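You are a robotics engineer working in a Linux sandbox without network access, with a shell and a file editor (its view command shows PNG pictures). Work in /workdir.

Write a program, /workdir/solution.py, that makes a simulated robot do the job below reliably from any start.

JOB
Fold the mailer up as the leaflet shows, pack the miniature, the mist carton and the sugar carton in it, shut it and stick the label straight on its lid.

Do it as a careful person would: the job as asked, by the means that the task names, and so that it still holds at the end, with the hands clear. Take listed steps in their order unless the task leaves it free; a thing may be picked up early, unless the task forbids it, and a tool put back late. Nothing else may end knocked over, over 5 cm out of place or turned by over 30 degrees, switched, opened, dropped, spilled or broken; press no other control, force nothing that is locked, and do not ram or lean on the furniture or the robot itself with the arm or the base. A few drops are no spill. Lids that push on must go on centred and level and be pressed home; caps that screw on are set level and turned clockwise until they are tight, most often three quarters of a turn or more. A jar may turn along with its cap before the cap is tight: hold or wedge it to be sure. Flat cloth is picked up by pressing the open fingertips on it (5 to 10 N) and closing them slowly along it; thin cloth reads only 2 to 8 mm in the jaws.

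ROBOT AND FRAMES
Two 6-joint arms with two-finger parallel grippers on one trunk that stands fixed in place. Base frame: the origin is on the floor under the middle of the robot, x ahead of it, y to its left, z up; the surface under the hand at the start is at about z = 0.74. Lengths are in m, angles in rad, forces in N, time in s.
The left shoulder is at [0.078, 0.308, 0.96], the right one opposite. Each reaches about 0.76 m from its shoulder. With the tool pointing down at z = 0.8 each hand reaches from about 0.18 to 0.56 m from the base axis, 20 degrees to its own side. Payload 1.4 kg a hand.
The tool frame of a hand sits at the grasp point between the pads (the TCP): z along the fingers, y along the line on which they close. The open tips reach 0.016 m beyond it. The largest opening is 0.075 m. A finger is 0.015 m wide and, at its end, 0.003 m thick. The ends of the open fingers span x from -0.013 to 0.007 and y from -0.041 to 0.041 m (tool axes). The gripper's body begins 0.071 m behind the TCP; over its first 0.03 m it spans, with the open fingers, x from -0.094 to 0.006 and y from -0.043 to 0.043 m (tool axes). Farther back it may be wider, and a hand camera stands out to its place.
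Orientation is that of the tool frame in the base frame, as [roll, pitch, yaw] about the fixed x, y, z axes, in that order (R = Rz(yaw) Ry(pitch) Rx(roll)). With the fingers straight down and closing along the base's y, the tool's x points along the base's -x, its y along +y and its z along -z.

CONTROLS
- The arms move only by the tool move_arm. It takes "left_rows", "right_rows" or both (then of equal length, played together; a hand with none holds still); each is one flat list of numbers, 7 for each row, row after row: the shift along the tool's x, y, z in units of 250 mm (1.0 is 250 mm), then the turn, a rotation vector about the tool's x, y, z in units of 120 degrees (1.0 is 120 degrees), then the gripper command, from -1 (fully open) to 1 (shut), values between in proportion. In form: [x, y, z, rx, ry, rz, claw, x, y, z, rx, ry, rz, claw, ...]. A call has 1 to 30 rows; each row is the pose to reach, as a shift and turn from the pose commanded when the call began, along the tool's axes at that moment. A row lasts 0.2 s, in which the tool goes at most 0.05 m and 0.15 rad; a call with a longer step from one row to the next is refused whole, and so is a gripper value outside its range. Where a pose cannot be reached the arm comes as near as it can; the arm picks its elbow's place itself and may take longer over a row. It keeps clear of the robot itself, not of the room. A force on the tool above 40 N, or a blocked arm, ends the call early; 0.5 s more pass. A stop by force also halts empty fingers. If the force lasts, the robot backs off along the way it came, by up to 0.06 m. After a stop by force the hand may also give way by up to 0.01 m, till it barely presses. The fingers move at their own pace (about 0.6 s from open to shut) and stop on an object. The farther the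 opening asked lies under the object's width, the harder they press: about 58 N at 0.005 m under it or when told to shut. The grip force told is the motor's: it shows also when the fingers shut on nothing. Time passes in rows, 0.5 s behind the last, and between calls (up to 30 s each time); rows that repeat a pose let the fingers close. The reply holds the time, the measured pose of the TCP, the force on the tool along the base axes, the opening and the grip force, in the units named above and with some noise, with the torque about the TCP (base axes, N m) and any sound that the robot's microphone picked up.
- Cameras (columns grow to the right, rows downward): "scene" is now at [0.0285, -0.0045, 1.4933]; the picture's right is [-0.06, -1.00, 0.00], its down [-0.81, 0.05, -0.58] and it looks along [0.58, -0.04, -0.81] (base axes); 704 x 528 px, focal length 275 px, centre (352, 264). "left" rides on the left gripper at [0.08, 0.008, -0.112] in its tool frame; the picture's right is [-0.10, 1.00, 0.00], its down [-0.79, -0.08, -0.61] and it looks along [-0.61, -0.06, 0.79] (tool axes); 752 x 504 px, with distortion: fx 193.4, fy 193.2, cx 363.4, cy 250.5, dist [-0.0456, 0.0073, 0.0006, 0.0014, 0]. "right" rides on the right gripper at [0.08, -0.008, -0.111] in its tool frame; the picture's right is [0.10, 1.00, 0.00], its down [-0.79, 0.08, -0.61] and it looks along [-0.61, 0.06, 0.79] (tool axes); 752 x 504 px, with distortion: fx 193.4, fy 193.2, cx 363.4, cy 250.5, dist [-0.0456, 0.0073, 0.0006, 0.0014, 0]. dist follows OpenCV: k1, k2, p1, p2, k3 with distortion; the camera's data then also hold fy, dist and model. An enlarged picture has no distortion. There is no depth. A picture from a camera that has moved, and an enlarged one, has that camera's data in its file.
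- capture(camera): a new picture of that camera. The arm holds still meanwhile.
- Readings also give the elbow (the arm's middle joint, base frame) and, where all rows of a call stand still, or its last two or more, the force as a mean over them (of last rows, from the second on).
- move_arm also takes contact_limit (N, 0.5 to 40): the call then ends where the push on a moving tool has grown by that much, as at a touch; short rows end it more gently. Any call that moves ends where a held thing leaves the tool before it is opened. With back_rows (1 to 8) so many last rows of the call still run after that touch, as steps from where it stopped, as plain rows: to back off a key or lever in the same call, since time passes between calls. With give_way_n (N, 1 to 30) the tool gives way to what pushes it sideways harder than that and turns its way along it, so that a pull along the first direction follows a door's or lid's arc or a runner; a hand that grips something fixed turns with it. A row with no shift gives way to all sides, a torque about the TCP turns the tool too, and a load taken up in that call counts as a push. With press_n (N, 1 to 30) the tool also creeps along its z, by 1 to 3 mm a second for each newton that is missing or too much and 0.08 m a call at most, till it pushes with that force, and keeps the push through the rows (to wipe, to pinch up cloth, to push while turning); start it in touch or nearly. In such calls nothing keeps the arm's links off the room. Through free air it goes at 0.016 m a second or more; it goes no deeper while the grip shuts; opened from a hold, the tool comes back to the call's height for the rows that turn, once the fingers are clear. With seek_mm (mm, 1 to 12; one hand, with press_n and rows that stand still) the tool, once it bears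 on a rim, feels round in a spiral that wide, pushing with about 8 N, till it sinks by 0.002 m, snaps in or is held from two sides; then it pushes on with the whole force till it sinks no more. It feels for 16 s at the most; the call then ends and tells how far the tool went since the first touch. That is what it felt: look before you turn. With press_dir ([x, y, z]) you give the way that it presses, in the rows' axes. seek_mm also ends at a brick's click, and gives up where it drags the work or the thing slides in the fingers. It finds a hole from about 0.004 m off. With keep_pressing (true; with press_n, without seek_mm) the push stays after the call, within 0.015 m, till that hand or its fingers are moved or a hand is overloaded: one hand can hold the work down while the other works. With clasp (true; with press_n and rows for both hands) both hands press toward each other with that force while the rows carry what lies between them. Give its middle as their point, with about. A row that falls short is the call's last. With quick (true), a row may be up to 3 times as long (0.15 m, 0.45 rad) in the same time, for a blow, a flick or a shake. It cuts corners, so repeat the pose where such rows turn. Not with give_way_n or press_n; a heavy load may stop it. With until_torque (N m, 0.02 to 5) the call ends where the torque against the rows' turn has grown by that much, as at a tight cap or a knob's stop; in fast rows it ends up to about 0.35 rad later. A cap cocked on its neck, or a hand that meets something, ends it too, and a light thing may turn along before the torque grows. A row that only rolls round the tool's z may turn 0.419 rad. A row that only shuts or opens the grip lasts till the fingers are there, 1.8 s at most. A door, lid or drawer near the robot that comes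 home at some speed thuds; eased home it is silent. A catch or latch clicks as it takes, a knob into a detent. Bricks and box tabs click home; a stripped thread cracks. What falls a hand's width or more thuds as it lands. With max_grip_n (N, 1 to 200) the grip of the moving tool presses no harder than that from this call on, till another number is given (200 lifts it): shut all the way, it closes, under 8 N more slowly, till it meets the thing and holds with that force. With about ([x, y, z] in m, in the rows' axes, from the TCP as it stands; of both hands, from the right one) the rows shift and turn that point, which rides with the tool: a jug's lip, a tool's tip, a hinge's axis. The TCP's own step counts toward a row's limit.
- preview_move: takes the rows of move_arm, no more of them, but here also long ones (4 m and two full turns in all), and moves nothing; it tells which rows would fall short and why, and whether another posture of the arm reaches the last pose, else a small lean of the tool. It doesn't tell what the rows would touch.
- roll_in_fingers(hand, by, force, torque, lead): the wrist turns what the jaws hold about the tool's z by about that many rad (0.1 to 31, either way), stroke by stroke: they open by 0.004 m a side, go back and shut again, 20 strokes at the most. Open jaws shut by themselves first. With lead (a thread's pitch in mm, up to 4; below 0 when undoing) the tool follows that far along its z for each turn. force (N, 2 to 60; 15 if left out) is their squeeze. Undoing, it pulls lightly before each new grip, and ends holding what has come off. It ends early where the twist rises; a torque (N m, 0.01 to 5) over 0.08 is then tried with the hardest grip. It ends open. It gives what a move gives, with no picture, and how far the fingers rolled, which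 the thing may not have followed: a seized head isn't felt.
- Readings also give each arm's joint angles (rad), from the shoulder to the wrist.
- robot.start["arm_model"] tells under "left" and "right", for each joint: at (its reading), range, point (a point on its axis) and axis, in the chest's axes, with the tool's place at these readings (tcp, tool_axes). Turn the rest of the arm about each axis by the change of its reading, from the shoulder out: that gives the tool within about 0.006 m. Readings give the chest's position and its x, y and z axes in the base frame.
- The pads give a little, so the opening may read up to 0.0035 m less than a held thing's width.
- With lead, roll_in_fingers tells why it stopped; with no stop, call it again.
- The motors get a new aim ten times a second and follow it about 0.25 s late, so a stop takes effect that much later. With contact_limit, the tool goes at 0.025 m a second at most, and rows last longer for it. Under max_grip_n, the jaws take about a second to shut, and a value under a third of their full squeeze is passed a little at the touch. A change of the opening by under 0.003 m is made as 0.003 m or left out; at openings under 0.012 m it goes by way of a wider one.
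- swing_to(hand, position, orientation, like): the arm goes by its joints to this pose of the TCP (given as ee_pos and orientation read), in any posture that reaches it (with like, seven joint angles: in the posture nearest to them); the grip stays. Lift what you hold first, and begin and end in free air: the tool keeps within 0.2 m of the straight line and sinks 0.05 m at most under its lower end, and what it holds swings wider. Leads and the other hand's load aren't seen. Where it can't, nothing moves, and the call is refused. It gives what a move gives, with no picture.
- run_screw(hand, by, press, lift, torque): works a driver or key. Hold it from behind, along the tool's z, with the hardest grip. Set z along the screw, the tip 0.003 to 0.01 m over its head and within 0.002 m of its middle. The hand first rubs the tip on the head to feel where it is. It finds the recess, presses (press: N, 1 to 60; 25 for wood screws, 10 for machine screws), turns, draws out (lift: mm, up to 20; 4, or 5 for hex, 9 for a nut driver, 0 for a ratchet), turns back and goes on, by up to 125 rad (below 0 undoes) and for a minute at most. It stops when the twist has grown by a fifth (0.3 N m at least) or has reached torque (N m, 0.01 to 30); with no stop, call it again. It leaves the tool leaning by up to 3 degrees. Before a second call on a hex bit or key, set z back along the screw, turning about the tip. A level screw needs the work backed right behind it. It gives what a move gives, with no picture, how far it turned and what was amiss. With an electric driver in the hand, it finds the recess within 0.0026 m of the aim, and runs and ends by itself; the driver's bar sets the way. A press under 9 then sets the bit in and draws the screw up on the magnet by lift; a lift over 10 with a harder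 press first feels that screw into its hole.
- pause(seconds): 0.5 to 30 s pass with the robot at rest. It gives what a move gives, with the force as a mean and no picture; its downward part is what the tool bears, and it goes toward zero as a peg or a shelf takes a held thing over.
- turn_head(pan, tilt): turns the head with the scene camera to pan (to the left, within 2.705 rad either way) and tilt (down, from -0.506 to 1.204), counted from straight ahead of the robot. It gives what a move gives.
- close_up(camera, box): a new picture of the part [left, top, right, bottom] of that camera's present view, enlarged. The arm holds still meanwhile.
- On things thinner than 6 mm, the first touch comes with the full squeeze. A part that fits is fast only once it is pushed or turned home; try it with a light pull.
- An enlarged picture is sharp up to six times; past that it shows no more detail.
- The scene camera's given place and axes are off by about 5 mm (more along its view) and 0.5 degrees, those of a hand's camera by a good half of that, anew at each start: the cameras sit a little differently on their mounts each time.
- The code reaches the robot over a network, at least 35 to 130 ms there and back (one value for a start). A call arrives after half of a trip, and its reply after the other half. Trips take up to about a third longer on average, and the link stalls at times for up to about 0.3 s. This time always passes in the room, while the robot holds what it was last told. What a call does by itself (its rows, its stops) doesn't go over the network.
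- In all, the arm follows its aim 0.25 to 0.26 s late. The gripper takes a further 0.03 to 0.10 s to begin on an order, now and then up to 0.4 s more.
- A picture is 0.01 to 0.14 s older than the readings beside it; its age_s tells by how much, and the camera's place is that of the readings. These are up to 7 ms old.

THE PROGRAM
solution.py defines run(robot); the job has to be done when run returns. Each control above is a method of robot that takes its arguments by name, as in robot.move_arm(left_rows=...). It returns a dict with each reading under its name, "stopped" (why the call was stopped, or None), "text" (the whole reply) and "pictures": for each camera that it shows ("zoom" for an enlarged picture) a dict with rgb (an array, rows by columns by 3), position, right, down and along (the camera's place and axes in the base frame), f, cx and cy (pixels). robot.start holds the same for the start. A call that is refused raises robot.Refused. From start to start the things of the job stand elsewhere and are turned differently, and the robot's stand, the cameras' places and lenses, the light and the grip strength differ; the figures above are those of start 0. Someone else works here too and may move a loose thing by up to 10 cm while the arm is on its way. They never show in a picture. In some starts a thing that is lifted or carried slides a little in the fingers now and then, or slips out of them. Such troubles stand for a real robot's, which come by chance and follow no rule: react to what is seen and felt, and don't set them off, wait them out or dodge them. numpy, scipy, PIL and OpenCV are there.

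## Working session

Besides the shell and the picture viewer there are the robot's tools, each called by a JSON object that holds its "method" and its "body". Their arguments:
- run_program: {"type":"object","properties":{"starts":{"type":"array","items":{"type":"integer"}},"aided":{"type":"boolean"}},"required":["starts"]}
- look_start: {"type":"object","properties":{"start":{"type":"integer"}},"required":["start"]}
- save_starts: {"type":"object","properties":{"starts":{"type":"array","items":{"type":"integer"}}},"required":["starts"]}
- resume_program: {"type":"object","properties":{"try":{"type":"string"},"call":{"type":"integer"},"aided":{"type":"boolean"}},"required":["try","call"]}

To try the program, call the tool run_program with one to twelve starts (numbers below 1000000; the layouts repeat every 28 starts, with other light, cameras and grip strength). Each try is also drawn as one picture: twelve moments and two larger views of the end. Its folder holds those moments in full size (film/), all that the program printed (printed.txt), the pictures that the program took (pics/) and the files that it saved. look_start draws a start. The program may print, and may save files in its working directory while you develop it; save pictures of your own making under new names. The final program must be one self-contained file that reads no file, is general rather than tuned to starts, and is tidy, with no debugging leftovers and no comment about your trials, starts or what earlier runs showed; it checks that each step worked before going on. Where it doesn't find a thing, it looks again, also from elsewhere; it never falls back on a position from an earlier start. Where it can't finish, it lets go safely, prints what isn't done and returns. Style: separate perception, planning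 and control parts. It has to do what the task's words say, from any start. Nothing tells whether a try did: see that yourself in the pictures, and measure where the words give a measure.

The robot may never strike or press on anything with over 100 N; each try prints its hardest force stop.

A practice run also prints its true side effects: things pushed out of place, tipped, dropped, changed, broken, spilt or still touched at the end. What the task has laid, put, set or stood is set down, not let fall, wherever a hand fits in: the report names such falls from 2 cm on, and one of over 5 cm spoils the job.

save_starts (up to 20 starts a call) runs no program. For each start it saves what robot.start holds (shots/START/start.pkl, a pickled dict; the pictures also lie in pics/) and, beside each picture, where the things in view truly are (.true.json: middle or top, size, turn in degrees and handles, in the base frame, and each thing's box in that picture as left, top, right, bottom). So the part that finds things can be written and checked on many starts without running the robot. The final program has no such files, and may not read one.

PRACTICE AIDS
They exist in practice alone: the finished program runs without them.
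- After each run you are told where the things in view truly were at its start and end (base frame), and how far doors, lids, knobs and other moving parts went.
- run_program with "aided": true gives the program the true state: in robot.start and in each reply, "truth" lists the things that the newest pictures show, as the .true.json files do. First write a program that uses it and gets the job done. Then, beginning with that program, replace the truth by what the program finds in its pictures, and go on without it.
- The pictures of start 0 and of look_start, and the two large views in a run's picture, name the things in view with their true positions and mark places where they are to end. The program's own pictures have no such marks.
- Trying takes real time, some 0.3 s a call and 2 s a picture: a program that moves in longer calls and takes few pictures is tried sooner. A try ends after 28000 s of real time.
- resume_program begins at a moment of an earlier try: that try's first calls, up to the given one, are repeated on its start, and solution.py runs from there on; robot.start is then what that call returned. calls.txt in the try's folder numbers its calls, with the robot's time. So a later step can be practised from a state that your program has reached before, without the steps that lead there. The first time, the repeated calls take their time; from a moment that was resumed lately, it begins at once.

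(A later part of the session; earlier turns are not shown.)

```bash
cd /workdir && grep -n "class Demands" -A62 src/22_plan.py; grep -n "def fold_wing" -A28 src/40_fold.py; cat dev/lbhead.py; sed -n '/def move(/,/^    def /p' src/30_rig.py
```

```text
63:class Demands:
64-    """The room that a step takes: the hands' aims and the mailer's shape in the mailer's frame, and whether it fetches a carton."""
65-
66-    def __init__(self, aims, shape, fetches, models, table):
67-        self.aims, self.shape, self.models, self.table = {hand: thinned(aims[hand]) for hand in HANDS}, shape, models, table
68-        self.corners, self.fetches = shape.corners, fetches
69-        low = [aim.frame(np.vstack(hand_pieces(round(aim.width * 500)))) for hand in HANDS for aim in self.aims[hand]]
70-        points = np.vstack([shape.points, *low])
71-        self.footprint = np.unique(np.round(points[points[:, 2] < 0.034] * (100, 100, 0)), axis=0) / 100
72-        self.costs = self.cost(PLACES)
73-
74-    def cost(self, frames):
75-        clear = np.interp(self.table.clearance(frames(self.corners)).min(1), (-0.02, -0.008, 0.004, 0.02), (-0.5, 0, 0.2, 1))
76-        least = np.minimum(clear, self.table.inside(frames(self.shape.outline('floor'))).min(1) / 0.025)
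77-        for hand in HANDS:
78-            for aim in self.aims[hand]:
79-                left = least > -0.5
80-                if left.any():
81-                    least[left] = np.minimum(least[left], ease(self.models[hand], aim, frames[left], self.table))
82-        askew = ((frames.p[:, 0] - 0.41) / 0.15) ** 2 + ((frames.p[:, 0] - 0.41) / 0.09) ** 6 + (wrap(frames.yaw + 90) / 70) ** 2
83-        return 6 * (1 - np.maximum(least, -0.5)) ** 3 + 20 * (least < 0) + askew + 6 * self.fetches * np.maximum(frames.p[:, 1], 0)
84-
85-
86-def way_between(one, other):
87-    """How far two places of the mailer are apart, their turn included."""
88-    return np.linalg.norm(one.p - other.p, axis=-1) + np.abs(wrap(one.yaw - other.yaw)) / 400
89-
90-
91-def plan_places(here, demands, reluctance):
92-    """A place for the mailer for each of the coming steps: with room to work, and few moves between them."""
93-    spots = Frame(np.vstack([PLACES.p, [here.p]]), np.concatenate([PLACES.R, [here.R]]))
94-    ahead = [np.zeros(len(spots.p))]
95-    for step in demands[::-1]:
96-        ahead.insert(0, np.r_[step.costs, step.cost(spots[-1:])] + np.minimum(ahead[0], ahead[0].min() + 1.2))
97-    places = [here]
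98-    for costs in ahead[:-1]:
99-        way = way_between(spots, places[-1])
100-        places.append(spots[np.argmin(costs + (way > 1e-6) * (reluctance if len(places) == 1 else 1.) + 2 * way)])
101-    return places[1:]
102-
103-
104-def slide_path(box, target, table):
105-    """Frames that take the mailer to a place, clear of what stands on the table and never far over its edge."""
106-    shape = Mailer(Frame(), box.angles)
107-    points = np.vstack([shape.corners, shape.points[::4]])
108-    middle, turn = shape.points.mean(0) * (1, 1, 0), wrap(target.yaw - box.frame.yaw)
109-    first, last = box.frame(middle), target(middle)
110-    share = np.linspace(0, 1, 4 + int(abs(turn) / 6 + np.linalg.norm(last - first) / 0.02))
111-    way = np.linalg.norm(last - first) + abs(turn) / 230
112-    wanted, best = min(STRAY * way, 0.045), (-np.inf, None)
113-    for bow in (mm(x, y, 0) for x, y in product(range(-100, 101, 25), range(-125, 126, 25)) if np.hypot(x, y) <= 600 * way):
114-        for angle in [turn] + [turn - 360 * np.sign(turn)] * int(abs(turn) > 120):
115-            x, y, _ = (first + share[:, None] * (last - first) + np.minimum(4 * np.minimum(share, 1 - share), 1)[:, None] * bow).T
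116-            path = flat(x, y, box.frame.yaw + share * angle) @ Frame(-middle)
117-            clear = table.clearance(path(points)).min(1)
118-            room = np.minimum(clear, np.minimum(x - table.front, x - 0.25) - 0.04)
119-            score = np.mean(0.4 * np.minimum(clear, wanted) + np.minimum(room, 0.015) + 3 * np.minimum(room, 0))
120-            best = max(best, (score - 0.02 * np.linalg.norm(bow) - abs(angle) * 1e-5, path), key=lambda pair: pair[0])
121-    return best[1]
122-
123-
124-def sure_part(box, path, table):
125-    """As much of a path as the mailer may be dragged unseen without straying into something."""
255:def fold_wing(hand, holder):
256-    grip_box(holder)
257-    lid = hand.job.box.angles['lid']
258-    start = behind_wing(0, lid, 12, 0)
259-    hand.reach(start.shifted(mm(45, 0, 40)))
260-    hand.go(start)
261-    hand.go(*(behind_wing(a, np.interp(a, (0, 45), (lid, -8))) for a in steps(0, 172, 10)), speed=0.07)
262-    hand.job.note(172, hand)
263-    hand.wait(4)
264-    hand.go(*(behind_wing(a, -12, 4, 0) for a in steps(172, 80, 15)), speed=0.08)
265-    hand.go(hand.aim.shifted(mm(50, 0, 20)))
266-    hand.job.box = hand.job.box.folded(**{'wing' + hand.side: 100})
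267-    hand.park()
268-    release_box(holder)
269-
270-
271-def fold_flap(hand, holder):
272-    grip_box(holder)
273-    lid = hand.job.box.angles['lid']
274-    hand.reach(on_flap(0, lid, 60, 60, -lid))
275-    hand.go(on_flap(0, lid, 60, 0, -lid))
276-    hand.go(on_flap(10, -10, 30), on_flap(10, -10), on_flap(10, -10), speed=0.06)
277-    hand.go(*(on_flap(a, np.interp(a, (10, 100), (-10, -28))) for a in steps(10, 100, 8)), speed=0.08)
278-    hand.job.note('folded', hand)
279-    hand.wait(4)
280-    hand.go(*(on_flap(a, -22) for a in steps(100, 58, 10)), on_flap(58, -22, 40), on_flap(58, -22, 40, 60))
281-    hand.job.box = hand.job.box.folded(flap=55)
282-    hand.park()
283-    release_box(holder)

def setup(robot):
    st = pickle.loads(ST)
    j = Dev(robot); old = thaw(st['rig'])
    for h in HANDS:
        a = j.rig.arms[h]; a.model = old['arms'][h].model; a.restart(a.command)
    j.__dict__.update({k: v for k, v in thaw(st['job']).items() if k in ('table', 'tint', 'label', 'skew', 'tilt')})
    j.rig.eye_error = old['eye_error']; j.rig.look(); j.verbose = False
    box = Mailer(flat(.416, -.059, -84))
    for s in STEPS: box = box.folded(**s.usual)
    j.box = box; j.observe()
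    return j
def where(j):
    j.look(j.box.frame(mm(0, 0, 69)), 0.3); T = j.rig.robot.truth; t = T.get('label') or T.get('mailer')
    return t and (t['name'], t['centre'], t['yaw'], t['tilt'])
ST = b'\x80\x04\x95\x122\x00\x00\x00\x00\x00\x00}\x94(\x8c\x01n\x94KC\x8c\x05reply\x94}\x94(\x8c\x07stopped\x94N\x8c\x04text\x94X7\x03\x00\x00t: 80.0\nleft_ee_pos: [0.2386, 0.5196, 0.9984]\nleft_orientation: [-3.138, -0.002, -3.138]\nleft_contact_force: [-0.7, -1.9, -1.5]\nleft_moment: [0.05, 0.0, 0.03]\nleft_gripper_width: 0.0749\nleft_gripper_force: 0.0\nleft_joint angles: [-0.78, 0.161, 0.0, 1.58, 1.407, 1.569, -0.777]\nleft_elbow: [0.1038, 0.344, 1.221]\nright_ee_pos: [0.2397, -0.5187, 1.0041]\nright_orientation: [-3.135, 0.007, 3.136]\nright_contact_force: [-0.7, 1.7, -1.8]\nright_moment: [-0.02, -0.02, -0.01]\nright_gripper_width: 0.0749\nright_gripper_force: 0.1\nright_joint angles: [-0.775, 0.152, 0.0, 1.566, 1.415, 1.571, -0.77]\nright_elbow: [0.1031, -0.3421, 1.221]\nright joints allow a turn about the tool\'s z of: [2.967, -1.222]\nchest position: [0.0, -0.0002, 0.96]\nchest axes: [[1.0, 0.0, 0.0], [0.0, 1.0, 0.0], [0.0, 0.0, 1.0]]\nhead pan, tilt: [0.0, 1.101]\x94\x8c\x01t\x94G@T\x00\x00\x00\x00\x00\x00\x8c\x0bleft_ee_pos\x94]\x94(G?\xce\x8aq\xdei\xadCG?\xe0\xa0\x90-\xe0\r\x1bG?\xef\xf2\xe4\x8e\x8aq\xdee\x8c\x10left_orientation\x94]\x94(G\xc0\t\x1a\x9f\xbev\xc8\xb4G\xbf`bM\xd2\xf1\xa9\xfcG\xc0\t\x1a\x9f\xbev\xc8\xb4e\x8c\x12left_contact_force\x94]\x94(G\xbf\xe6ffffffG\xbf\xfeffffffG\xbf\xf8\x00\x00\x00\x00\x00\x00e\x8c\x0bleft_moment\x94]\x94(G?\xa9\x99\x99\x99\x99\x99\x9aG\x00\x00\x00\x00\x00\x00\x00\x00G?\x9e\xb8Q\xeb\x85\x1e\xb8e\x8c\x12left_gripper_width\x94G?\xb3,\xa5zxl"\x8c\x12left_gripper_force\x94G\x00\x00\x00\x00\x00\x00\x00\x00\x8c\x11left_joint angles\x94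]\x94(G\xbf\xe8\xf5\xc2\x8f\\(\xf6G?\xc4\x9b\xa5\xe3S\xf7\xcfG\x00\x00\x00\x00\x00\x00\x00\x00G?\xf9G\xae\x14z\xe1HG?\xf6\x83\x12n\x97\x8dPG?\xf9\x1a\x9f\xbev\xc8\xb4G\xbf\xe8\xdd/\x1a\x9f\xbewe\x8c\nleft_elbow\x94]\x94(G?\xba\x92\xa3\x05S&\x18G?\xd6\x04\x18\x93t\xbcjG?\xf3\x897K\xc6\xa7\xf0e\x8c\x0cright_ee_pos\x94]\x94(G?\xce\xae}Vl\xf4\x1fG\xbf\xe0\x990\xbe\r\xed)G?\xf0\x10\xcb)^\x9e\x1be\x8c\x11right_orientation\x94]\x94(G\xc0\t\x14z\xe1G\xae\x14G?|\xac\x081&\xe9yG@\t\x16\x87+\x02\x0cJe\x8c\x13right_contact_force\x94]\x94(G\xbf\xe6ffffffG?\xfb333333G\xbf\xfc\xcc\xcc\xcc\xcc\xcc\xcde\x8c\x0cright_moment\x94]\x94(G\xbf\x94z\xe1G\xae\x14{G\xbf\x94z\xe1G\xae\x14{G\xbf\x84z\xe1G\xae\x14{e\x8c\x13right_gripper_width\x94G?\xb3,\xa5zxl"\x8c\x13right_gripper_force\x94G?\xb9\x99\x99\x99\x99\x99\x9a\x8c\x12right_joint angles\x94]\x94(G\xbf\xe8\xcc\xcc\xcc\xcc\xcc\xcdG?\xc3t\xbcj~\xf9\xdbG\x00\x00\x00\x00\x00\x00\x00\x00G?\xf9\x0eV\x04\x18\x93uG?\xf6\xa3\xd7\n=p\xa4G?\xf9"\xd0\xe5`A\x89G\xbf\xe8\xa3\xd7\n=p\xa4e\x8c\x0bright_elbow\x94]\x94(G?\xbad\xc2\xf87\xb4\xa2G\xbf\xd5\xe4\xf7e\xfd\x8a\xdbG?\xf3\x897K\xc6\xa7\xf0e\x8c/right joints allow a turn about the tool\'s z of\x94]\x94(G@\x07\xbcj~\xf9\xdb#G\xbf\xf3\x8dO\xdf;dZe\x8c\x0echest position\x94]\x94(G\x00\x00\x00\x00\x00\x00\x00\x00G\xbf*6\xe2\xeb\x1cC-G?\xee\xb8Q\xeb\x85\x1e\xb8e\x8c\nchest axes\x94]\x94(]\x94(G?\xf0\x00\x00\x00\x00\x00\x00G\x00\x00\x00\x00\x00\x00\x00\x00G\x00\x00\x00\x00\x00\x00\x00\x00e]\x94(G\x00\x00\x00\x00\x00\x00\x00\x00G?\xf0\x00\x00\x00\x00\x00\x00G\x00\x00\x00\x00\x00\x00\x00\x00e]\x94(G\x00\x00\x00\x00\x00\x00\x00\x00G\x00\x00\x00\x00\x00\x00\x00\x00G?\xf0\x00\x00\x00\x00\x00\x00ee\x8c\x0ehead pan, tilt\x94]\x94(G\x00\x00\x00\x00\x00\x00\x00\x00G?\xf1\x9d\xb2-\x0eV\x04eu\x8c\x03rig\x94}\x94(\x8c\x04arms\x94}\x94(\x8c\x04left\x94}\x94(\x8c\x03__c\x94\x8c\x03Arm\x94\x8c\x04hand\x94h3\x8c\x05model\x94}\x94(h5\x8c\x08ArmModel\x94h7h3\x8c\x01x\x94\x8c\x16numpy._core.multiarray\x94\x8c\x0c_reconstruct\x94\x93\x94\x8c\x05numpy\x94\x8c\x07ndarray\x94\x93\x94K\x00\x85\x94C\x01b\x94\x87\x94R\x94(K\x01K\x11\x85\x94h?\x8c\x05dtype\x94\x93\x94\x8c\x02f8\x94\x89\x88\x87\x94R\x94(K\x03\x8c\x01<\x94NNNJ\xff\xff\xff\xffJ\xff\xff\xff\xffK\x00t\x94b\x89C\x88\xd6\xbb\xd5\x9drtX\xbf2\xc9\x9f\x10\x18\xbcP\xbf\xd08E\x9d5af\xbf"+\x86\xd6x\x0eu?\x8dd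,B\xe8\xde\xa3\xbf*o\xb1\x04%\x0cr\xbf\xd41\xd3*!z\xa0?\xd5=\xe0<\x84V_?\x03\xd1*a?\xd8\x8a?\x1c7\xeb\x91\xdd\xf4\x93\xbf0\xcdg\xc3R\xc3\x9c\xbf\x8d\x10\xfc\x8e\xbb\x08S?k\x0eY\xfci\xcbV?O\xfd\xa6\x00\xfb\x12G\xbfn\xa6\xf2\x0c\xdcgk?\xad\xedS\x16hAp\xbf\x9b\x9d\x97u\x1b\xaa>\xbf\x94t\x94b\x8c\x07shyness\x94G\x00\x00\x00\x00\x00\x00\x00\x00u\x8c\x07reading\x94}\x94(h5\x8c\x05Frame\x94\x8c\x01p\x94h>hAK\x00\x85\x94hC\x87\x94R\x94(K\x01K\x03\x85\x94hK\x89C\x18C\xadi\xdeq\x8a\xce?\x1b\r\xe0-\x90\xa0\xe0?\xdeq\x8a\x8e\xe4\xf2\xef?\x94t\x94b\x8c\x01R\x94h>hAK\x00\x85\x94hC\x87\x94R\x94(K\x01K\x03K\x03\x86\x94hK\x89CH\xd8\xa4\x87E\xee\xff\xef\xbf\x0c>\xbd(X}m\xbf\xa6Q\xe9\xcc-G`\xbf\xe4\xb2\xd53Onm\xbf$8\xb1\xe0\xe4\xff\xef?\r>\xbd(X}m\xbf`-\xb1\x1bMb`?\xe5\xb2\xd53Onm\xbf\xd8\xa4\x87E\xee\xff\xef\xbf\x94t\x94bu\x8c\x01q\x94h>hAK\x00\x85\x94hC\x87\x94R\x94(K\x01K\x06\x85\x94hK\x89C0\xc1%$Dp\xf2\xe8\xbfp:\xa4p\\\x8d\xc4?\x92\r*a;@\xf9?\x9c\xd5\xef$7\x82\xf6?\x0b\x058\x887\x1d\xf9?|#\xad3\xff\xd4\xe8\xbf\x94t\x94b\x8c\x05width\x94G?\xb3,\xa5zxl"\x8c\x05force\x94h>hAK\x00\x85\x94hC\x87\x94R\x94(K\x01K\x03\x85\x94hK\x89C\x18ffffff\xe6\xbfffffff\xfe\xbf\x00\x00\x00\x00\x00\x00\xf8\xbf\x94t\x94b\x8c\x04lash\x94h>hAK\x00\x85\x94hC\x87\x94R\x94(K\x01K\x06\x85\x94hK\x89C0\xfa~j\xbct\x93h\xbf\xc7\xba\xb8\x8d\x06\xf0F?\xc7\xba\xb8\x8d\x06\xf0F\xbf\x92\xcb\x7fH\xbf}M?\x94\xf6\x06_\x98Le\xbf\xfc\xa9\xf1\xd2Mb`\xbf\x94t\x94b\x8c\x07command\x94}\x94(h5\x8c\x03Aim\x94\x8c\x05frame\x94}\x94(h5hShTh>hAK\x00\x85\x94hC\x87\x94R\x94(K\x01K\x03\x85\x94hK\x89C\x18\xf1\xf4\xbf\x1c?\xbd\xce?\xca\xc5\xb8-\xfe\xac\xe0?\x91\x88\xda)r\xf5\xef?\x94t\x94bh[h>hAK\x00\x85\x94hC\x87\x94R\x94(K\x01K\x03K\x03\x86\x94hK\x89CH\xff\x80\xecp\xff\xff\xef\xbfR\xe6\x05>H\xe1<?\xbf\xeeW\xe1\xc3\x12C\xbf\xa8;\xfa\x0ciq=?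 \x1d:\xc9\x18\xff\xef?\xd5\x97:\xf2\x8ce\x8e\xbfV\x8bG]\\\xdbB?\x87\x0f\x87\x83\xafe\x8e\xbf$\xb7t\xa4\x18\xff\xef\xbf\x94t\x94buhih<\x8c\x06scalar\x94\x93\x94hKC\x08333333\xb3?\x94\x86\x94R\x94\x8c\x04push\x94h>hAK\x00\x85\x94hC\x87\x94R\x94(K\x01K\x03\x85\x94hK\x89C\x18\x00\x00\x00\x00\x00\x00\x00\x00\x00\x00\x00\x00\x00\x00\x00\x00\x00\x00\x00\x00\x00\x00\x00\x00\x94t\x94bu\x8c\x04goal\x94h>hAK\x00\x85\x94hC\x87\x94R\x94(K\x01K\x06\x85\x94hK\x89C0\x17\x96:\x94.\xd8\xe8\xbf\xf7\x0b\xa6T\x96\xb9\xc4?\xff\x98~\xf2>\x1e\xf9?\xae\xfft\xeb\x84\x8e\xf6?\x18-DT\xfb!\xf9?\x18\x96:\x94.\xd8\xe8\xbf\x94t\x94b\x8c\x04lead\x94h>hAK\x00\x85\x94hC\x87\x94R\x94(K\x01K\x06\x85\x94hK\x89C0;\xdfO\x8d\x97nr\xbf\xed\xc9"\x8du\x95\x89?\xdb\xf9~j\xbct\x83\xbfy\xe9&1\x08\xac|?\xb8\x1e\x85\xebQ\xb8~\xbf\xfa~j\xbct\x93x\xbf\x94t\x94b\x8c\x03aim\x94}\x94(h5hzh{}\x94(h5hShTh>hAK\x00\x85\x94hC\x87\x94R\x94(K\x01K\x03\x85\x94hK\x89C\x18\x82\x92,q-\x8c\xce?\x8e\x08\x8fG\x8b|\xe0?hU\xb7\xc8\xa9\xe2\xef?\x94t\x94bh[h>hAK\x00\x85\x94hC\x87\x94R\x94(K\x01K\x03K\x03\x86\x94hK\x89CHMR.\n\r\xfa\xef\xbf9#\x0e\xad\xf1\x08\xa1?\xca\xe84\xf1a\x04\x93?\xd3\xf7\xba\xe7\x1d\xa0\xa0?e\xa4\xc2U\x82\xf4\xef?g\x07\xeb\xda\x98i\xa5\xbf0\x8drkPj\x94\xbf\xf2\x12\xb8\x02\x93\x16\xa5\xbf\x97\x8cL8k\xf7\xef\xbf\x94t\x94buhih\x8ahKC\x08333333\xb3?\x94\x86\x94R\x94h\x8eh>hAK\x00\x85\x94hC\x87\x94R\x94(K\x01K\x03\x85\x94hK\x89C\x18\x00\x00\x00\x00\x00\x00\x00\x00\x00\x00\x00\x00\x00\x00\x00\x00\x00\x00\x00\x00\x00\x00\x00\x00\x94t\x94buu\x8c\x05right\x94}\x94(h5h6h7h\xbbh8}\x94(h5h:h7h\xbbh;h>hAK\x00\x85\x94hC\x87\x94R\x94(K\x01K\x11\x85\x94hK\x89C\x88\x84.\x01S\x10K\x92\xbfs\x0b\xb1\xda\x0b\xe9p\xbf\xa5\x94\xa6gv_q\xbf\xf1r\x17B\xf8Iu\xbf\x86\x00\xb4u\x94-\x97\xbfuf\xce\xc3GIe\xbf\xf5\xc8A\xd9\x84\xd0\x84?\x07Kg\xa85\xc7\x7f\xbf\x141h[\x870\x9e\xbff\x02PGh\xcc\x83\xbf\xaf\x831Y\xb3\x1e\xac?\xbe\xf0\x1c\xf7P\xd0l\xbf\xca\xe5rN\x94\xdfN?\xd2\x10\xca\xca\x8c\xc7`\xbfg\xe1\x14m%%t\xbfu\xec\xd5\x8d\xc9\x00}\xbf?\x1du\x93\xf9q\x03\xbf\x94t\x94bhPG\x00\x00\x00\x00\x00\x00\x00\x00uhQ}\x94(h5hShTh>hAK\x00\x85\x94hC\x87\x94R\x94(K\x01K\x03\x85\x94hK\x89C\x18\x1f\xf4lV}\xae\xce?)\xed\r\xbe0\x99\xe0\xbf\x1b\x9e^)\xcb\x10\xf0?\x94t\x94bh[h>hAK\x00\x85\x94hC\x87\x94R\x94(K\x01K\x03K\x03\x86\x94hK\x89CHy`\xe1\xd2\xab\xff\xef\xbf\xb2z`\x98\x8d\x18w?/Q\x97k\t\x85|?\x96\x85\xef\xe8%\xe8v?\xdfX\x97\x16\xb1\xff\xef?\x80\xc4T\xf9\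xc9){\xbf\x8b\xbd\xb2\xd8\xf8\xab|\xbf~q\xc6\xcb\xad\x00{\xbf\xa3,\x03\x0c\x9f\xff\xef\xbf\x94t\x94buhbh>hAK\x00\x85\x94hC\x87\x94R\x94(K\x01K\x06\x85\x94hK\x89C0@\xc1\x03~\x9c\xca\xe8\xbf\xb0\x9b\xfc\xc9fJ\xc3?\xe6T\xf1O\xf8\x0b\xf9?\xca\x97\xd2\x9cO\xa7\xf6?\x8a\xda\x93Mq!\xf9?"{;!\x9a\x9c\xe8\xbf\x94t\x94bhiG?\xb3,\xa5zxl"hjh>hAK\x00\x85\x94hC\x87\x94R\x94(K\x01K\x03\x85\x94hK\x89C\x18ffffff\xe6\xbf333333\xfb?\xcd\xcc\xcc\xcc\xcc\xcc\xfc\xbf\x94t\x94bhqh>hAK\x00\x85\x94hC\x87\x94R\x94(K\x01K\x06\x85\x94hK\x89C0\xfa~j\xbct\x93h\xbf\xc7\xba\xb8\x8d\x06\xf0F\xbf\xc7\xba\xb8\x8d\x06\xf0F\xbf\x92\xcb\x7fH\xbf}M?\xa04\xe4\xe9\xad\x1d5\xbf\xfc\xa9\xf1\xd2Mb`\xbf\x94t\x94bhx}\x94(h5hzh{}\x94(h5hShTh>hAK\x00\x85\x94hC\x87\x94R\x94(K\x01K\x03\x85\x94hK\x89C\x18P\x1b\xb1\t%\x80\x< truncated 9743 characters >f?\x00\xe2\xa9\xd0]H\x97\xbc^\xaa\xa9\x99x\xdd\xef\xbf\x1c\x7f\xcd:\xd0z\xb7\xbf\x00&!I\xa5F{\xbc\x8b\xe8\x81\xa3X\xe5}<\xb5\x7f\xb8\xed\x00;\x81\xbc\xfc\xff\xff\xff\xff\xff\xef?\x94t\x94bujW\x01\x00\x00}\x94(h5hShTh>hAK\x00\x85\x94hC\x87\x94R\x94(K\x01K\x03\x85\x94hK\x89C\x18l\x05\x8dO\xae"\xd2?p.e\x9c\xc2H\xb1\xbf\xb1G\xe1z\x14\xae\xe7?\x94t\x94bh[h>hAK\x00\x85\x94hC\x87\x94R\x94(K\x01K\x03K\x03\x86\x94hK\x89CH\x1b\x7f\xcd:\xd0z\xb7\xbf^\xaa\xa9\x99x\xdd\xef?\x00\xe2\xa9\xd0]H\x97\xbc^\xaa\xa9\x99x\xdd\xef\xbf\x1c\x7f\xcd:\xd0z\xb7\xbf\x00&!I\xa5F{\xbc\x8b\xe8\x81\xa3X\xe5}<\xb5\x7f\xb8\xed\x00;\x81\xbc\xfc\xff\xff\xff\xff\xff\xef?\x94t\x94bujX\x01\x00\x00}\x94(h5hShTh>hAK\x00\x85\x94hC\x87\x94R\x94(K\x01K\x03\x85\x94hK\x89C\x18l\x05\x8dO\xae"\xd2?p.e\x9c\xc2H\xb1\xbf\xb1G\xe1z\x14\xae\xe7?\x94t\x94bh[h>hAK\x00\x85\x94hC\x87\x94R\x94(K\x01K\x03K\x03\x86\x94hK\x89CH\x1b\x7f\xcd:\xd0z\xb7\xbf^\xaa\xa9\x99x\xdd\xef?\x00\xe2\xa9\xd0]H\x97\xbc^\xaa\xa9\x99x\xdd\xef\xbf\x1c\x7f\xcd:\xd0z\xb7\xbf\x00&!I\xa5F{\xbc\x8b\xe8\x81\xa3X\xe5}<\xb5\x7f\xb8\xed\x00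;\x81\xbc\xfc\xff\xff\xff\xff\xff\xef?\x94t\x94bujY\x01\x00\x00}\x94(h5hShTh>hAK\x00\x85\x94hC\x87\x94R\x94(K\x01K\x03\x85\x94hK\x89C\x18l\x05\x8dO\xae"\xd2?p.e\x9c\xc2H\xb1\xbf\xb1G\xe1z\x14\xae\xe7?\x94t\x94bh[h>hAK\x00\x85\x94hC\x87\x94R\x94(K\x01K\x03K\x03\x86\x94hK\x89CH\x1b\x7f\xcd:\xd0z\xb7\xbf^\xaa\xa9\x99x\xdd\xef?\x00\xe2\xa9\xd0]H\x97\xbc^\xaa\xa9\x99x\xdd\xef\xbf\x1c\x7f\xcd:\xd0z\xb7\xbf\x00&!I\xa5F{\xbc\x8b\xe8\x81\xa3X\xe5}<\xb5\x7f\xb8\xed\x00;\x81\xbc\xfc\xff\xff\xff\xff\xff\xef?\x94t\x94buuu\x8c\x05table\x94}\x94(h5\x8c\x05Table\x94jJ\x01\x00\x00h\x8ahKC\x08\xb1G\xe1z\x14\xae\xc7?\x94\x86\x94R\x94h3h\x8ahKC\x08\xd8\xcc\xcc\xcc\xcc\xcc\xe0?\x94\x86\x94R\x94\x8c\x06feeder\x94}\x94(h5\x8c\x05Block\x94h{}\x94(h5hShTh>hAK\x00\x85\x94hC\x87\x94R\x94(K\x01K\x03\x85\x94hK\x89C\x18o*\x80@m\xb9\xd5?\x80\xd3w\xcc\n\xc8\xdb\xbf\xaeG\xe1z\x14\xae\xe7?\x94t\x94bh[h>hAK\x00\x85\x94hC\x87\x94R\x94(K\x01K\x03K\x03\x86\x94hK\x89CH\x10\xfb\x9a\xfa\xc2\x1f\xc3?\xa5\xaf_-\r\xa4\xef?\x00\x00\x00\x00\x00\x00\x00\x00\xa5\xaf_-\r\xa4\xef\xbf\x10\xfb\x9a\xfa\xc2\x1f\xc3?\x00\x00\x00\x00\x00\x00\x00\x00\x00\x00\x00\x00\x00\x00\x00\x00\x00\x00\x00\x00\x00\x00\x00\x00\x00\x00\x00\x00\x00\x00\xf0?\x94t\x94bu\x8c\x04size\x94h>hAK\x00\x85\x94hC\x87\x94R\x94(K\x01K\x03\x85\x94hK\x89C\x18\xb8\x1e\x85\xebQ\xb8\xbe?h\x91\xed|?5\xbe?333333\xb3?\x94t\x94bu\x8c\x03far\x94h>hAK\x00\x85\x94hC\x87\x94R\x94(K\x01M,\x01\x85\x94hK\x89B`\t\x00\x00\x1a\xaeG\xe1z\x14\xea?\x1a\xaeG\xe1z\x14\xea?\x1a\xaeG\xe1z\x14\xea?\x1a\xaeG\xe1z\x14\xea?\x1a\xaeG\xe1z\x14\xea?\x1a\xaeG\xe1z\x14\xea?\x1a\xaeG\xe1z\x14\xea?\x1a\xaeG\xe1z\x14\xea?\x1a\xaeG\xe1z\x14\xea?\x1a\xaeG\xe1z\x14\xea?\x1a\xaeG\xe1z\x14\xea?\x1a\xaeG\xe1z\x14\xea?\x1a\xaeG\xe1z\x14\xea?\x1a\xaeG\xe1z\x14\xea?C\n\xd7\xa3p=\xea?C\n\xd7\xa3p=\xea?C\n\xd7\xa3p=\xea?C\n\xd7\xa3p=\xea?C\n\xd7\xa3p=\xea?C\n\xd7\xa3p=\xea?C\n\xd7\xa3p=\xea?C\n\xd7\xa3p=\xea?C\n\xd7\xa3p=\xea?C\n\xd7\xa3p=\xea?C\n\xd7\xa3p=\xea?C\n\xd7\xa3p=\xea?C\n\xd7\xa3p=\xea?C\n\xd7\xa3p=\xea?C\n\xd7\xa3p=\xea?\xf1Q\xb8\x1e\x85\xeb\xe9?\xf1Q\xb8\x1e\x85\xeb\xe9?\xf1Q\xb8\x1e\x85\xeb\xe9?\xf1Q\xb8\x1e\x85\xeb\xe9?\xf1Q\xb8\x1e\x85\xeb\xe9?\xf1Q\xb8\x1e\x85\xeb\xe9?\xf1Q\xb8\x1e\x85\xeb\xe9?\xf1Q\xb8\x1e\x85\xeb\xe9?\xfb(\\\x8f\xc2\xf5\xe8?\xfb(\\\x8f\xc2\xf5\xe8?\xfb(\\\x8f\xc2\xf5\xe8?\xfb(\\\x8f\xc2\xf5\xe8?\xfb(\\\x8f\xc2\xf5\xe8?\xfb(\\\x8f\xc2\xf5\xe8?\xfb(\\\x8f\x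c2\xf5\xe8?\xfb(\\\x8f\xc2\xf5\xe8?\xfb(\\\x8f\xc2\xf5\xe8?\xfb(\\\x8f\xc2\xf5\xe8?\xfb(\\\x8f\xc2\xf5\xe8?\xfb(\\\x8f\xc2\xf5\xe8?\xfb(\\\x8f\xc2\xf5\xe8?\xfb(\\\x8f\xc2\xf5\xe8?\xfb(\\\x8f\xc2\xf5\xe8?\xfb(\\\x8f\xc2\xf5\xe8?\xfb(\\\x8f\xc2\xf5\xe8?\xfb(\\\x8f\xc2\xf5\xe8?\xfb(\\\x8f\xc2\xf5\xe8?\xfb(\\\x8f\xc2\xf5\xe8?\xfb(\\\x8f\xc2\xf5\xe8?\xfb(\\\x8f\xc2\xf5\xe8?\xfb(\\\x8f\xc2\xf5\xe8?\xfb(\\\x8f\xc2\xf5\xe8?\xfb(\\\x8f\xc2\xf5\xe8?\xfb(\\\x8f\xc2\xf5\xe8?\xfb(\\\x8f\xc2\xf5\xe8?\xfb(\\\x8f\xc2\xf5\xe8?\xfb(\\\x8f\xc2\xf5\xe8?\xfb(\\\x8f\xc2\xf5\xe8?\xfb(\\\x8f\xc2\xf5\xe8?\xfb(\\\x8f\xc2\xf5\xe8?\xfb(\\\x8f\xc2\xf5\xe8?\xfb(\\\x8f\xc2\xf5\xe8?\xfb(\\\x8f\xc2\xf5\xe8?\xfb(\\\x8f\xc2\xf5\xe8?\xc8\xf5(\\\x8f\xc2\xe9?\x9f\x99\x99\x99\x99\x99\xe9?v=\n\xd7\xa3p\xe9?v=\n\xd7\xa3p\xe9?v=\n\xd7\xa3p\xe9?v=\n\xd7\xa3p\xe9?v=\n\xd7\xa3p\xe9?v=\n\xd7\xa3p\xe9?v=\n\xd7\xa3p\xe9?v=\n\xd7\xa3p\xe9?v=\n\xd7\xa3p\xe9?v=\n\xd7\xa3p\xe9?v=\n\xd7\xa3p\xe9?v=\n\xd7\xa3p\xe9?v=\n\xd7\xa3p\xe9?v=\n\xd7\xa3p\xe9?v=\n\xd7\xa3p\xe9?v=\n\xd7\xa3p\xe9?v=\n\xd7\xa3p\xe9?v=\n\xd7\xa3p\xe9?v=\n\xd7\xa3p\xe9?v=\n\xd7\xa3p\xe9?v=\n\xd7\xa3p\xe9?v=\n\xd7\xa3p\xe9?$\x85\xebQ\xb8\x1e\xe9?$\x85\xebQ\xb8\x1e\xe9?$\x85\xebQ\xb8\x1e\xe9?$\x85\xebQ\xb8\x1e\xe9?$\x85\xebQ\xb8\x1e\xe9?$\x85\xebQ\xb8\x1e\xe9?$\x85\xebQ\xb8\x1e\xe9?$\x85\xebQ\xb8\x1e\xe9?$\x85\xebQ\xb8\x1e\xe9?$\x85\xebQ\xb8\x1e\xe9?$\x85\xebQ\xb8\x1e\xe9?$\x85\xebQ\xb8\x1e\xe9?$\x85\xebQ\xb8\x1e\xe9?$\x85\xebQ\xb8\x1e\xe9?$\x85\xebQ\xb8\x1e\xe9?$\x85\xebQ\xb8\x1e\xe9?$\x85\xebQ\xb8\x1e\xe9?$\x85\xebQ\xb8\x1e\xe9?$\x85\xebQ\xb8\x1e\xe9?$\x85\xebQ\xb8\x1e\xe9?$\x85\xebQ\xb8\x1e\xe9?$\x85\xebQ\xb8\x1e\xe9?$\x85\xebQ\xb8\x1e\xe9?$\x85\xebQ\xb8\x1e\xe9?$\x85\xebQ\xb8\x1e\xe9?$\x85\xebQ\xb8\x1e\xe9?$\x85\xebQ\xb8\x1e\xe9?$\x85\xebQ\xb8\x1e\xe9?$\x85\xebQ\xb8\x1e\xe9?$\x85\xebQ\xb8\x1e\xe9?$\x85\xebQ\xb8\x1e\xe9?$\x85\xebQ\xb8\x1e\xe9?$\x85\xebQ\xb8\x1e\xe9?$\x85\xebQ\xb8\x1e\xe9?$\x85\xebQ\xb8\x1e\xe9?$\x85\xebQ\xb8\x1e\xe9?$\x85\xebQ\xb8\x1e\xe9?$\x85\xebQ\xb8\x1e\xe9?$\x85\xebQ\xb8\x1e\xe9?$\x85\xebQ\xb8\x1e\xe9?$\x85\xebQ\xb8\x1e\xe9?$\x85\xebQ\xb8\x1e\xe9?$\x85\xebQ\xb8\x1e\xe9?$\x85\xebQ\xb8\x1e\xe9?$\x85\xebQ\xb8\x1e\xe9?$\x85\xebQ\xb8\x1e\xe9?$\x85\xebQ\xb8\x1e\xe9?$\x85\xebQ\xb8\x1e\xe9?$\x85\xebQ\xb8\x1e\xe9?$\x85\xebQ\xb8\x1e\xe9?$\x85\xebQ\xb8\x1e\xe9?$\x85\xebQ\xb8\x1e\xe9?$\x85\xebQ\xb8\x1e\xe9?$\x85\xebQ\xb8\x1e\xe9?$\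x85\xebQ\xb8\x1e\xe9?$\x85\xebQ\xb8\x1e\xe9?$\x85\xebQ\xb8\x1e\xe9?$\x85\xebQ\xb8\x1e\xe9?$\x85\xebQ\xb8\x1e\xe9?$\x85\xebQ\xb8\x1e\xe9?$\x85\xebQ\xb8\x1e\xe9?\xfb(\\\x8f\xc2\xf5\xe8?\xfb(\\\x8f\xc2\xf5\xe8?\xfb(\\\x8f\xc2\xf5\xe8?\xc6\xf5(\\\x8f\xc2\xe1?\xc6\xf5(\\\x8f\xc2\xe1?\xc6\xf5(\\\x8f\xc2\xe1?\x9d\x99\x99\x99\x99\x99\xe1?\x9d\x99\x99\x99\x99\x99\xe1?\x9d\x99\x99\x99\x99\x99\xe1?\x9d\x99\x99\x99\x99\x99\xe1?\x9d\x99\x99\x99\x99\x99\xe1?\x9d\x99\x99\x99\x99\x99\xe1?\x9d\x99\x99\x99\x99\x99\xe1?\x9d\x99\x99\x99\x99\x99\xe1?\x9d\x99\x99\x99\x99\x99\xe1?\x9d\x99\x99\x99\x99\x99\xe1?t=\n\xd7\xa3p\xe1?t=\n\xd7\xa3p\xe1?t=\n\xd7\xa3p\xe1?t=\n\xd7\xa3p\xe1?t=\n\xd7\xa3p\xe1?t=\n\xd7\xa3p\xe1?t=\n\xd7\xa3p\xe1?t=\n\xd7\xa3p\xe1?t=\n\xd7\xa3p\xe1?t=\n\xd7\xa3p\xe1?t=\n\xd7\xa3p\xe1?K\xe1z\x14\xaeG\xe1?K\xe1z\x14\xaeG\xe1?K\xe1z\x14\xaeG\xe1?K\xe1z\x14\xaeG\xe1?K\xe1z\x14\xaeG\xe1?K\xe1z\x14\xaeG\xe1?K\xe1z\x14\xaeG\xe1?K\xe1z\x14\xaeG\xe1?K\xe1z\x14\xaeG\xe1?K\xe1z\x14\xaeG\xe1?"\x85\xebQ\xb8\x1e\xe1?"\x85\xebQ\xb8\x1e\xe1?"\x85\xebQ\xb8\x1e\xe1?"\x85\xebQ\xb8\x1e\xe1?"\x85\xebQ\xb8\x1e\xe1?"\x85\xebQ\xb8\x1e\xe1?"\x85\xebQ\xb8\x1e\xe1?"\x85\xebQ\xb8\x1e\xe1?"\x85\xebQ\xb8\x1e\xe1?"\x85\xebQ\xb8\x1e\xe1?"\x85\xebQ\xb8\x1e\xe1?\xf9(\\\x8f\xc2\xf5\xe0?\xf9(\\\x8f\xc2\xf5\xe0?\xf9(\\\x8f\xc2\xf5\xe0?\xf9(\\\x8f\xc2\xf5\xe0?\xf9(\\\x8f\xc2\xf5\xe0?\xf9(\\\x8f\xc2\xf5\xe0?\xf9(\\\x8f\xc2\xf5\xe0?\xf9(\\\x8f\xc2\xf5\xe0?\xf9(\\\x8f\xc2\xf5\xe0?\xf9(\\\x8f\xc2\xf5\xe0?\xd0\xcc\xcc\xcc\xcc\xcc\xe0?\xd0\xcc\xcc\xcc\xcc\xcc\xe0?\xd0\xcc\xcc\xcc\xcc\xcc\xe0?\xd0\xcc\xcc\xcc\xcc\xcc\xe0?\xd0\xcc\xcc\xcc\xcc\xcc\xe0?\xd0\xcc\xcc\xcc\xcc\xcc\xe0?\xd0\xcc\xcc\xcc\xcc\xcc\xe0?\xd0\xcc\xcc\xcc\xcc\xcc\xe0?\xd0\xcc\xcc\xcc\xcc\xcc\xe0?\xd0\xcc\xcc\xcc\xcc\xcc\xe0?\xd0\xcc\xcc\xcc\xcc\xcc\xe0?\xd0\xcc\xcc\xcc\xcc\xcc\xe0?\xd0\xcc\xcc\xcc\xcc\xcc\xe0?\xd0\xcc\xcc\xcc\xcc\xcc\xe0?\xd0\xcc\xcc\xcc\xcc\xcc\xe0?\xd0\xcc\xcc\xcc\xcc\xcc\xe0?\xd0\xcc\xcc\xcc\xcc\xcc\xe0?\xd0\xcc\xcc\xcc\xcc\xcc\xe0?\xd0\xcc\xcc\xcc\xcc\xcc\xe0?\xd0\xcc\xcc\xcc\xcc\xcc\xe0?\xd0\xcc\xcc\xcc\xcc\xcc\xe0?\xd0\xcc\xcc\xcc\xcc\xcc\xe0?\xd0\xcc\xcc\xcc\xcc\xcc\xe0?\xd0\xcc\xcc\xcc\xcc\xcc\xe0?\xd0\xcc\xcc\xcc\xcc\xcc\xe0?\xd0\xcc\xcc\xcc\xcc\xcc\xe0?\xd0\xcc\xcc\xcc\xcc\xcc\xe0?\xd0\xcc\xcc\xcc\xcc\xcc\xe0?\xd0\xcc\xcc\xcc\xcc\xcc\xe0?\xd0\xcc\xcc\xcc\xcc\xcc\xe0?\xf9(\\\x8f\xc2\xf5\xe0?K\xe1z\x14\xaeG\xe1?t=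\n\xd7\xa3p\xe1?\xefQ\xb8\x1e\x85\xeb\xe1?\x18\xaeG\xe1z\x14\xe2?jfffff\xe2?\xbc\x1e\x85\xebQ\xb8\xe2?\xbc\x1e\x85\xebQ\xb8\xe2?\xbc\x1e\x85\xebQ\xb8\xe2?v=\n\xd7\xa3p\xdd?\xd2\xcc\xcc\xcc\xcc\xcc\xdc?\xd2\xcc\xcc\xcc\xcc\xcc\xdc?\xd2\xcc\xcc\xcc\xcc\xcc\xdc?\xd2\xcc\xcc\xcc\xcc\xcc\xdc?\xd2\xcc\xcc\xcc\xcc\xcc\xdc?\xd2\xcc\xcc\xcc\xcc\xcc\xdc?\xd2\xcc\xcc\xcc\xcc\xcc\xdc?\xd2\xcc\xcc\xcc\xcc\xcc\xdc?\xd2\xcc\xcc\xcc\xcc\xcc\xdc?\xd2\xcc\xcc\xcc\xcc\xcc\xdc?\xd2\xcc\xcc\xcc\xcc\xcc\xdc?\xd2\xcc\xcc\xcc\xcc\xcc\xdc?\xd2\xcc\xcc\xcc\xcc\xcc\xdc?\xd2\xcc\xcc\xcc\xcc\xcc\xdc?\xd2\xcc\xcc\xcc\xcc\xcc\xdc?\xd2\xcc\xcc\xcc\xcc\xcc\xdc?\xd2\xcc\xcc\xcc\xcc\xcc\xdc?\xd2\xcc\xcc\xcc\xcc\xcc\xdc?\xd2\xcc\xcc\xcc\xcc\xcc\xdc?\xd2\xcc\xcc\xcc\xcc\xcc\xdc?\xd2\xcc\xcc\xcc\xcc\xcc\xdc?\xd2\xcc\xcc\xcc\xcc\xcc\xdc?\xd2\xcc\xcc\xcc\xcc\xcc\xdc?\xd2\xcc\xcc\xcc\xcc\xcc\xdc?\xd2\xcc\xcc\xcc\xcc\xcc\xdc?\xd2\xcc\xcc\xcc\xcc\xcc\xdc?\xd2\xcc\xcc\xcc\xcc\xcc\xdc?\xd2\xcc\xcc\xcc\xcc\xcc\xdc?\xd2\xcc\xcc\xcc\xcc\xcc\xdc?\xd2\xcc\xcc\xcc\xcc\xcc\xdc?\xd2\xcc\xcc\xcc\xcc\xcc\xdc?\xd2\xcc\xcc\xcc\xcc\xcc\xdc?\xd2\xcc\xcc\xcc\xcc\xcc\xdc?\xd2\xcc\xcc\xcc\xcc\xcc\xdc?\xd2\xcc\xcc\xcc\xcc\xcc\xdc?\xd2\xcc\xcc\xcc\xcc\xcc\xdc?\xd2\xcc\xcc\xcc\xcc\xcc\xdc?\xd2\xcc\xcc\xcc\xcc\xcc\xdc?\xd2\xcc\xcc\xcc\xcc\xcc\xdc?\xd2\xcc\xcc\xcc\xcc\xcc\xdc?\xd2\xcc\xcc\xcc\xcc\xcc\xdc?\xd2\xcc\xcc\xcc\xcc\xcc\xdc?\xd2\xcc\xcc\xcc\xcc\xcc\xdc?\xd2\xcc\xcc\xcc\xcc\xcc\xdc?\x94t\x94bu\x8c\x05label\x94}\x94(h5hShTh>hAK\x00\x85\x94hC\x87\x94R\x94(K\x01K\x03\x85\x94hK\x89C\x18\x12\xcc)\xefk\x8f\xd2?\xfaLU\xacoB\xdc\xbf\x14\xaeG\xe1z\x14\xea?\x94t\x94bh[h>hAK\x00\x85\x94hC\x87\x94R\x94(K\x01K\x03K\x03\x86\x94hK\x89CH\x10\xfb\x9a\xfa\xc2\x1f\xc3?\xa5\xaf_-\r\xa4\xef?\x00\x00\x00\x00\x00\x00\x00\x00\xa5\xaf_-\r\xa4\xef\xbf\x10\xfb\x9a\xfa\xc2\x1f\xc3?\x00\x00\x00\x00\x00\x00\x00\x00\x00\x00\x00\x00\x00\x00\x00\x00\x00\x00\x00\x00\x00\x00\x00\x00\x00\x00\x00\x00\x00\x00\xf0?\x94t\x94bu\x8c\x04tint\x94h>hAK\x00\x85\x94hC\x87\x94R\x94(K\x01K\x02\x85\x94hH\x8c\x02f4\x94\x89\x88\x87\x94R\x94(K\x03hLNNNJ\xff\xff\xff\xffJ\xff\xff\xff\xffK\x00t\x94b\x89C\x08@\x7f\xac=\xe0\x08X>\x94t\x94b\x8c\x04laid\x94N\x8c\nrecognised\x94h\x8ahH\x8c\x02b1\x94\x89\x88\x87\x94R\x94(K\x03\x8c\x01|\x94NNNJ\xff\xff\xff\xffJ\xff\xff\xff\xffK\x00t\x94bC\x01\x01\x94\x86\x94R\x94\x8c\x04tilt\x94K(\x8c\x04skew\x94K\x16\x8c\x07cartons\x94}\x94(\x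8c\tminiature\x94}\x94(h5j9\x02\x00\x00h{}\x94(h5hShTh>hAK\x00\x85\x94hC\x87\x94R\x94(K\x01K\x03\x85\x94hK\x89C\x18K85\xbcIO\xda?\xe5d\xe3\xcc\x03\x14\xca?\xaeG\xe1z\x14\xae\xe7?\x94t\x94bh[h>hAK\x00\x85\x94hC\x87\x94R\x94(K\x01K\x03K\x03\x86\x94hK\x89CH0\xf1@+\xbf|\xda?\xb2xZ\xbb~!\xed\xbf\x00\x00\x00\x00\x00\x00\x00\x00\xb2xZ\xbb~!\xed?0\xf1@+\xbf|\xda?\x00\x00\x00\x00\x00\x00\x00\x00\x00\x00\x00\x00\x00\x00\x00\x00\x00\x00\x00\x00\x00\x00\x00\x00\x00\x00\x00\x00\x00\x00\xf0?\x94t\x94bujG\x02\x00\x00h>hAK\x00\x85\x94hC\x87\x94R\x94(K\x01K\x03\x85\x94hK\x89C\x18J\x0c\x02+\x87\x16\xb9?\xfa~j\xbct\x93\xa8?{\x14\xaeG\xe1z\x94?\x94t\x94bu\x8c\x0bmist carton\x94}\x94(h5j9\x02\x00\x00h{}\x94(h5hShTh>hAK\x00\x85\x94hC\x87\x94R\x94(K\x01K\x03\x85\x94hK\x89C\x18\x8f\xe3\x17\xecV\t\xd2?\xd8\xe1A\xad\x83Y\xd0?\xaeG\xe1z\x14\xae\xe7?\x94t\x94bh[h>hAK\x00\x85\x94hC\x87\x94R\x94(K\x01K\x03K\x03\x86\x94hK\x89CH\xbe\x1f[\xa42\xa0\xef\xbf!\xfdY\xef\xb5\x84\xc3\xbf\x00\x00\x00\x00\x00\x00\x00\x00!\xfdY\xef\xb5\x84\xc3?\xbe\x1f[\xa42\xa0\xef\xbf\x00\x00\x00\x00\x00\x00\x00\x00\x00\x00\x00\x00\x00\x00\x00\x00\x00\x00\x00\x00\x00\x00\x00\x00\x00\x00\x00\x00\x00\x00\xf0?\x94t\x94bujG\x02\x00\x00h>hAK\x00\x85\x94hC\x87\x94R\x94(K\x01K\x03\x85\x94hK\x89C\x18J\x0c\x02+\x87\x16\xb9?\xb8\x1e\x85\xebQ\xb8\x9e?\x9c\xc4 \xb0rh\x91?\x94t\x94bu\x8c\x0csugar carton\x94}\x94(h5j9\x02\x00\x00h{}\x94(h5hShTh>hAK\x00\x85\x94hC\x87\x94R\x94(K\x01K\x03\x85\x94hK\x89C\x18\x1d>{\x81\xcd\xb4\xcb?\x10\xa3S\x1d\x11%\xbe?\xaeG\xe1z\x14\xae\xe7?\x94t\x94bh[h>hAK\x00\x85\x94hC\x87\x94R\x94(K\x01K\x03K\x03\x86\x94hK\x89CH\xa6\xfd\x114\r\x96\xb1\xbf\xe0\xed\xaa\xca\xa5\xec\xef\xbf\x00\x00\x00\x00\x00\x00\x00\x00\xe0\xed\xaa\xca\xa5\xec\xef?\xa6\xfd\x114\r\x96\xb1\xbf\x00\x00\x00\x00\x00\x00\x00\x00\x00\x00\x00\x00\x00\x00\x00\x00\x00\x00\x00\x00\x00\x00\x00\x00\xff\xff\xff\xff\xff\xff\xef?\x94t\x94bujG\x02\x00\x00h>hAK\x00\x85\x94hC\x87\x94R\x94(K\x01K\x03\x85\x94hK\x89C\x18\xecQ\xb8\x1e\x85\xeb\xb1?\x9a\x99\x99\x99\x99\x99\xa9?\xfc\xa9\xf1\xd2Mb\x90?\x94t\x94buu\x8c\x04held\x94}\x94\x8c\x06packed\x94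]\x94\x8c\x06undone\x94]\x94(\x8c\x11the left back ear\x94\x8c\x0ethe front wall\x94\x8c\x12the left front ear\x94\x8c\x12the right back ear\x94\x8c\x13the right front ear\x94\x8c\x17the back and left walls\x94\x8c\x0ethe right wall\x94\x8c\x15packing the miniature\x94\x8c\x17packing the mist carton\x94\x8c\x18packing the sugar carton\x94\x8c\rthe left wing\x94\x8c\x0ethe right wing\x94\x8c\rthe tuck flap\x94\x8c\x10shutting the lid\x94\x8c\tthe label\x94e\x8c\x01C\x94}\x94(h5hShTh>hAK\x00\x85\x94hC\x87\x94R\x94(K\x01K\x03\x85\x94hK\x89C\x18\x00yI\xaf\x16\xf0y\xbf@\xa9\x07\x85xzS\xbf\x00\x00\x00\x00\x00\x00\xc8<\x94t\x94bh[h>hAK\x00\x85\x94hC\x87\x94R\x94(K\x01K\x03K\x03\x86\x94hK\x89CHrwV\x00\xea\xff\xef?[\xc6(A\xd4\xc2r?\x00\xe2\xa9\xd0]H\x97\xbcu\xc6(A\xd4\xc2r\xbfrwV\x00\xea\xff\xef?\x00&!I\xa5F{\xbc\xf8f\xab&\xbcw\x82\xbc/tl\x98U\xc7z\xbc\xfc\xff\xff\xff\xff\xff\xef?\x94t\x94buuu.'
    def move(self, speed=0.12, options=None, **plans):
        """Take the hands through their lists of aims. A stop drops both hands' pushes, which are taken up again."""
        for hand, other in zip(HANDS, HANDS[::-1]):
            held = self.arms[hand].aim
            if hand == self.brace and hand not in plans:
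                plans[hand] = [held.pushing(held.push * UP - aim.push * (0.5, 0.5, 0)) for aim in plans[other]]
        for _ in range(8):
            paths = cut({hand: self.arms[hand].aim for hand in plans}, plans, 0.2 * speed, min(0.12, 0.04 + 0.6 * speed), 0.026)
            for hand, path in paths.items():
                rooms = [self.arms[hand].model.solve(aim.frame)[1] for aim in path]
                if min(rooms) < 0:
                    raise Trouble(f'the {hand} hand cannot reach {np.round(path[np.argmin(rooms)].frame.p, 3)}')
            pressing = {hand: [arm.aim] for hand, arm in self.arms.items() if hand not in plans and arm.aim.push.any()}
            plans, hitch = self.play(paths, options or {})
            if not plans:
                return
            if hitch != TOO_CLOSE and 'left the tool' not in hitch:
                break
            if pressing:
                self.move(0.06, **pressing)
        raise Trouble(f'a move was stopped ({hitch})')

    def play(self, paths, options):
```

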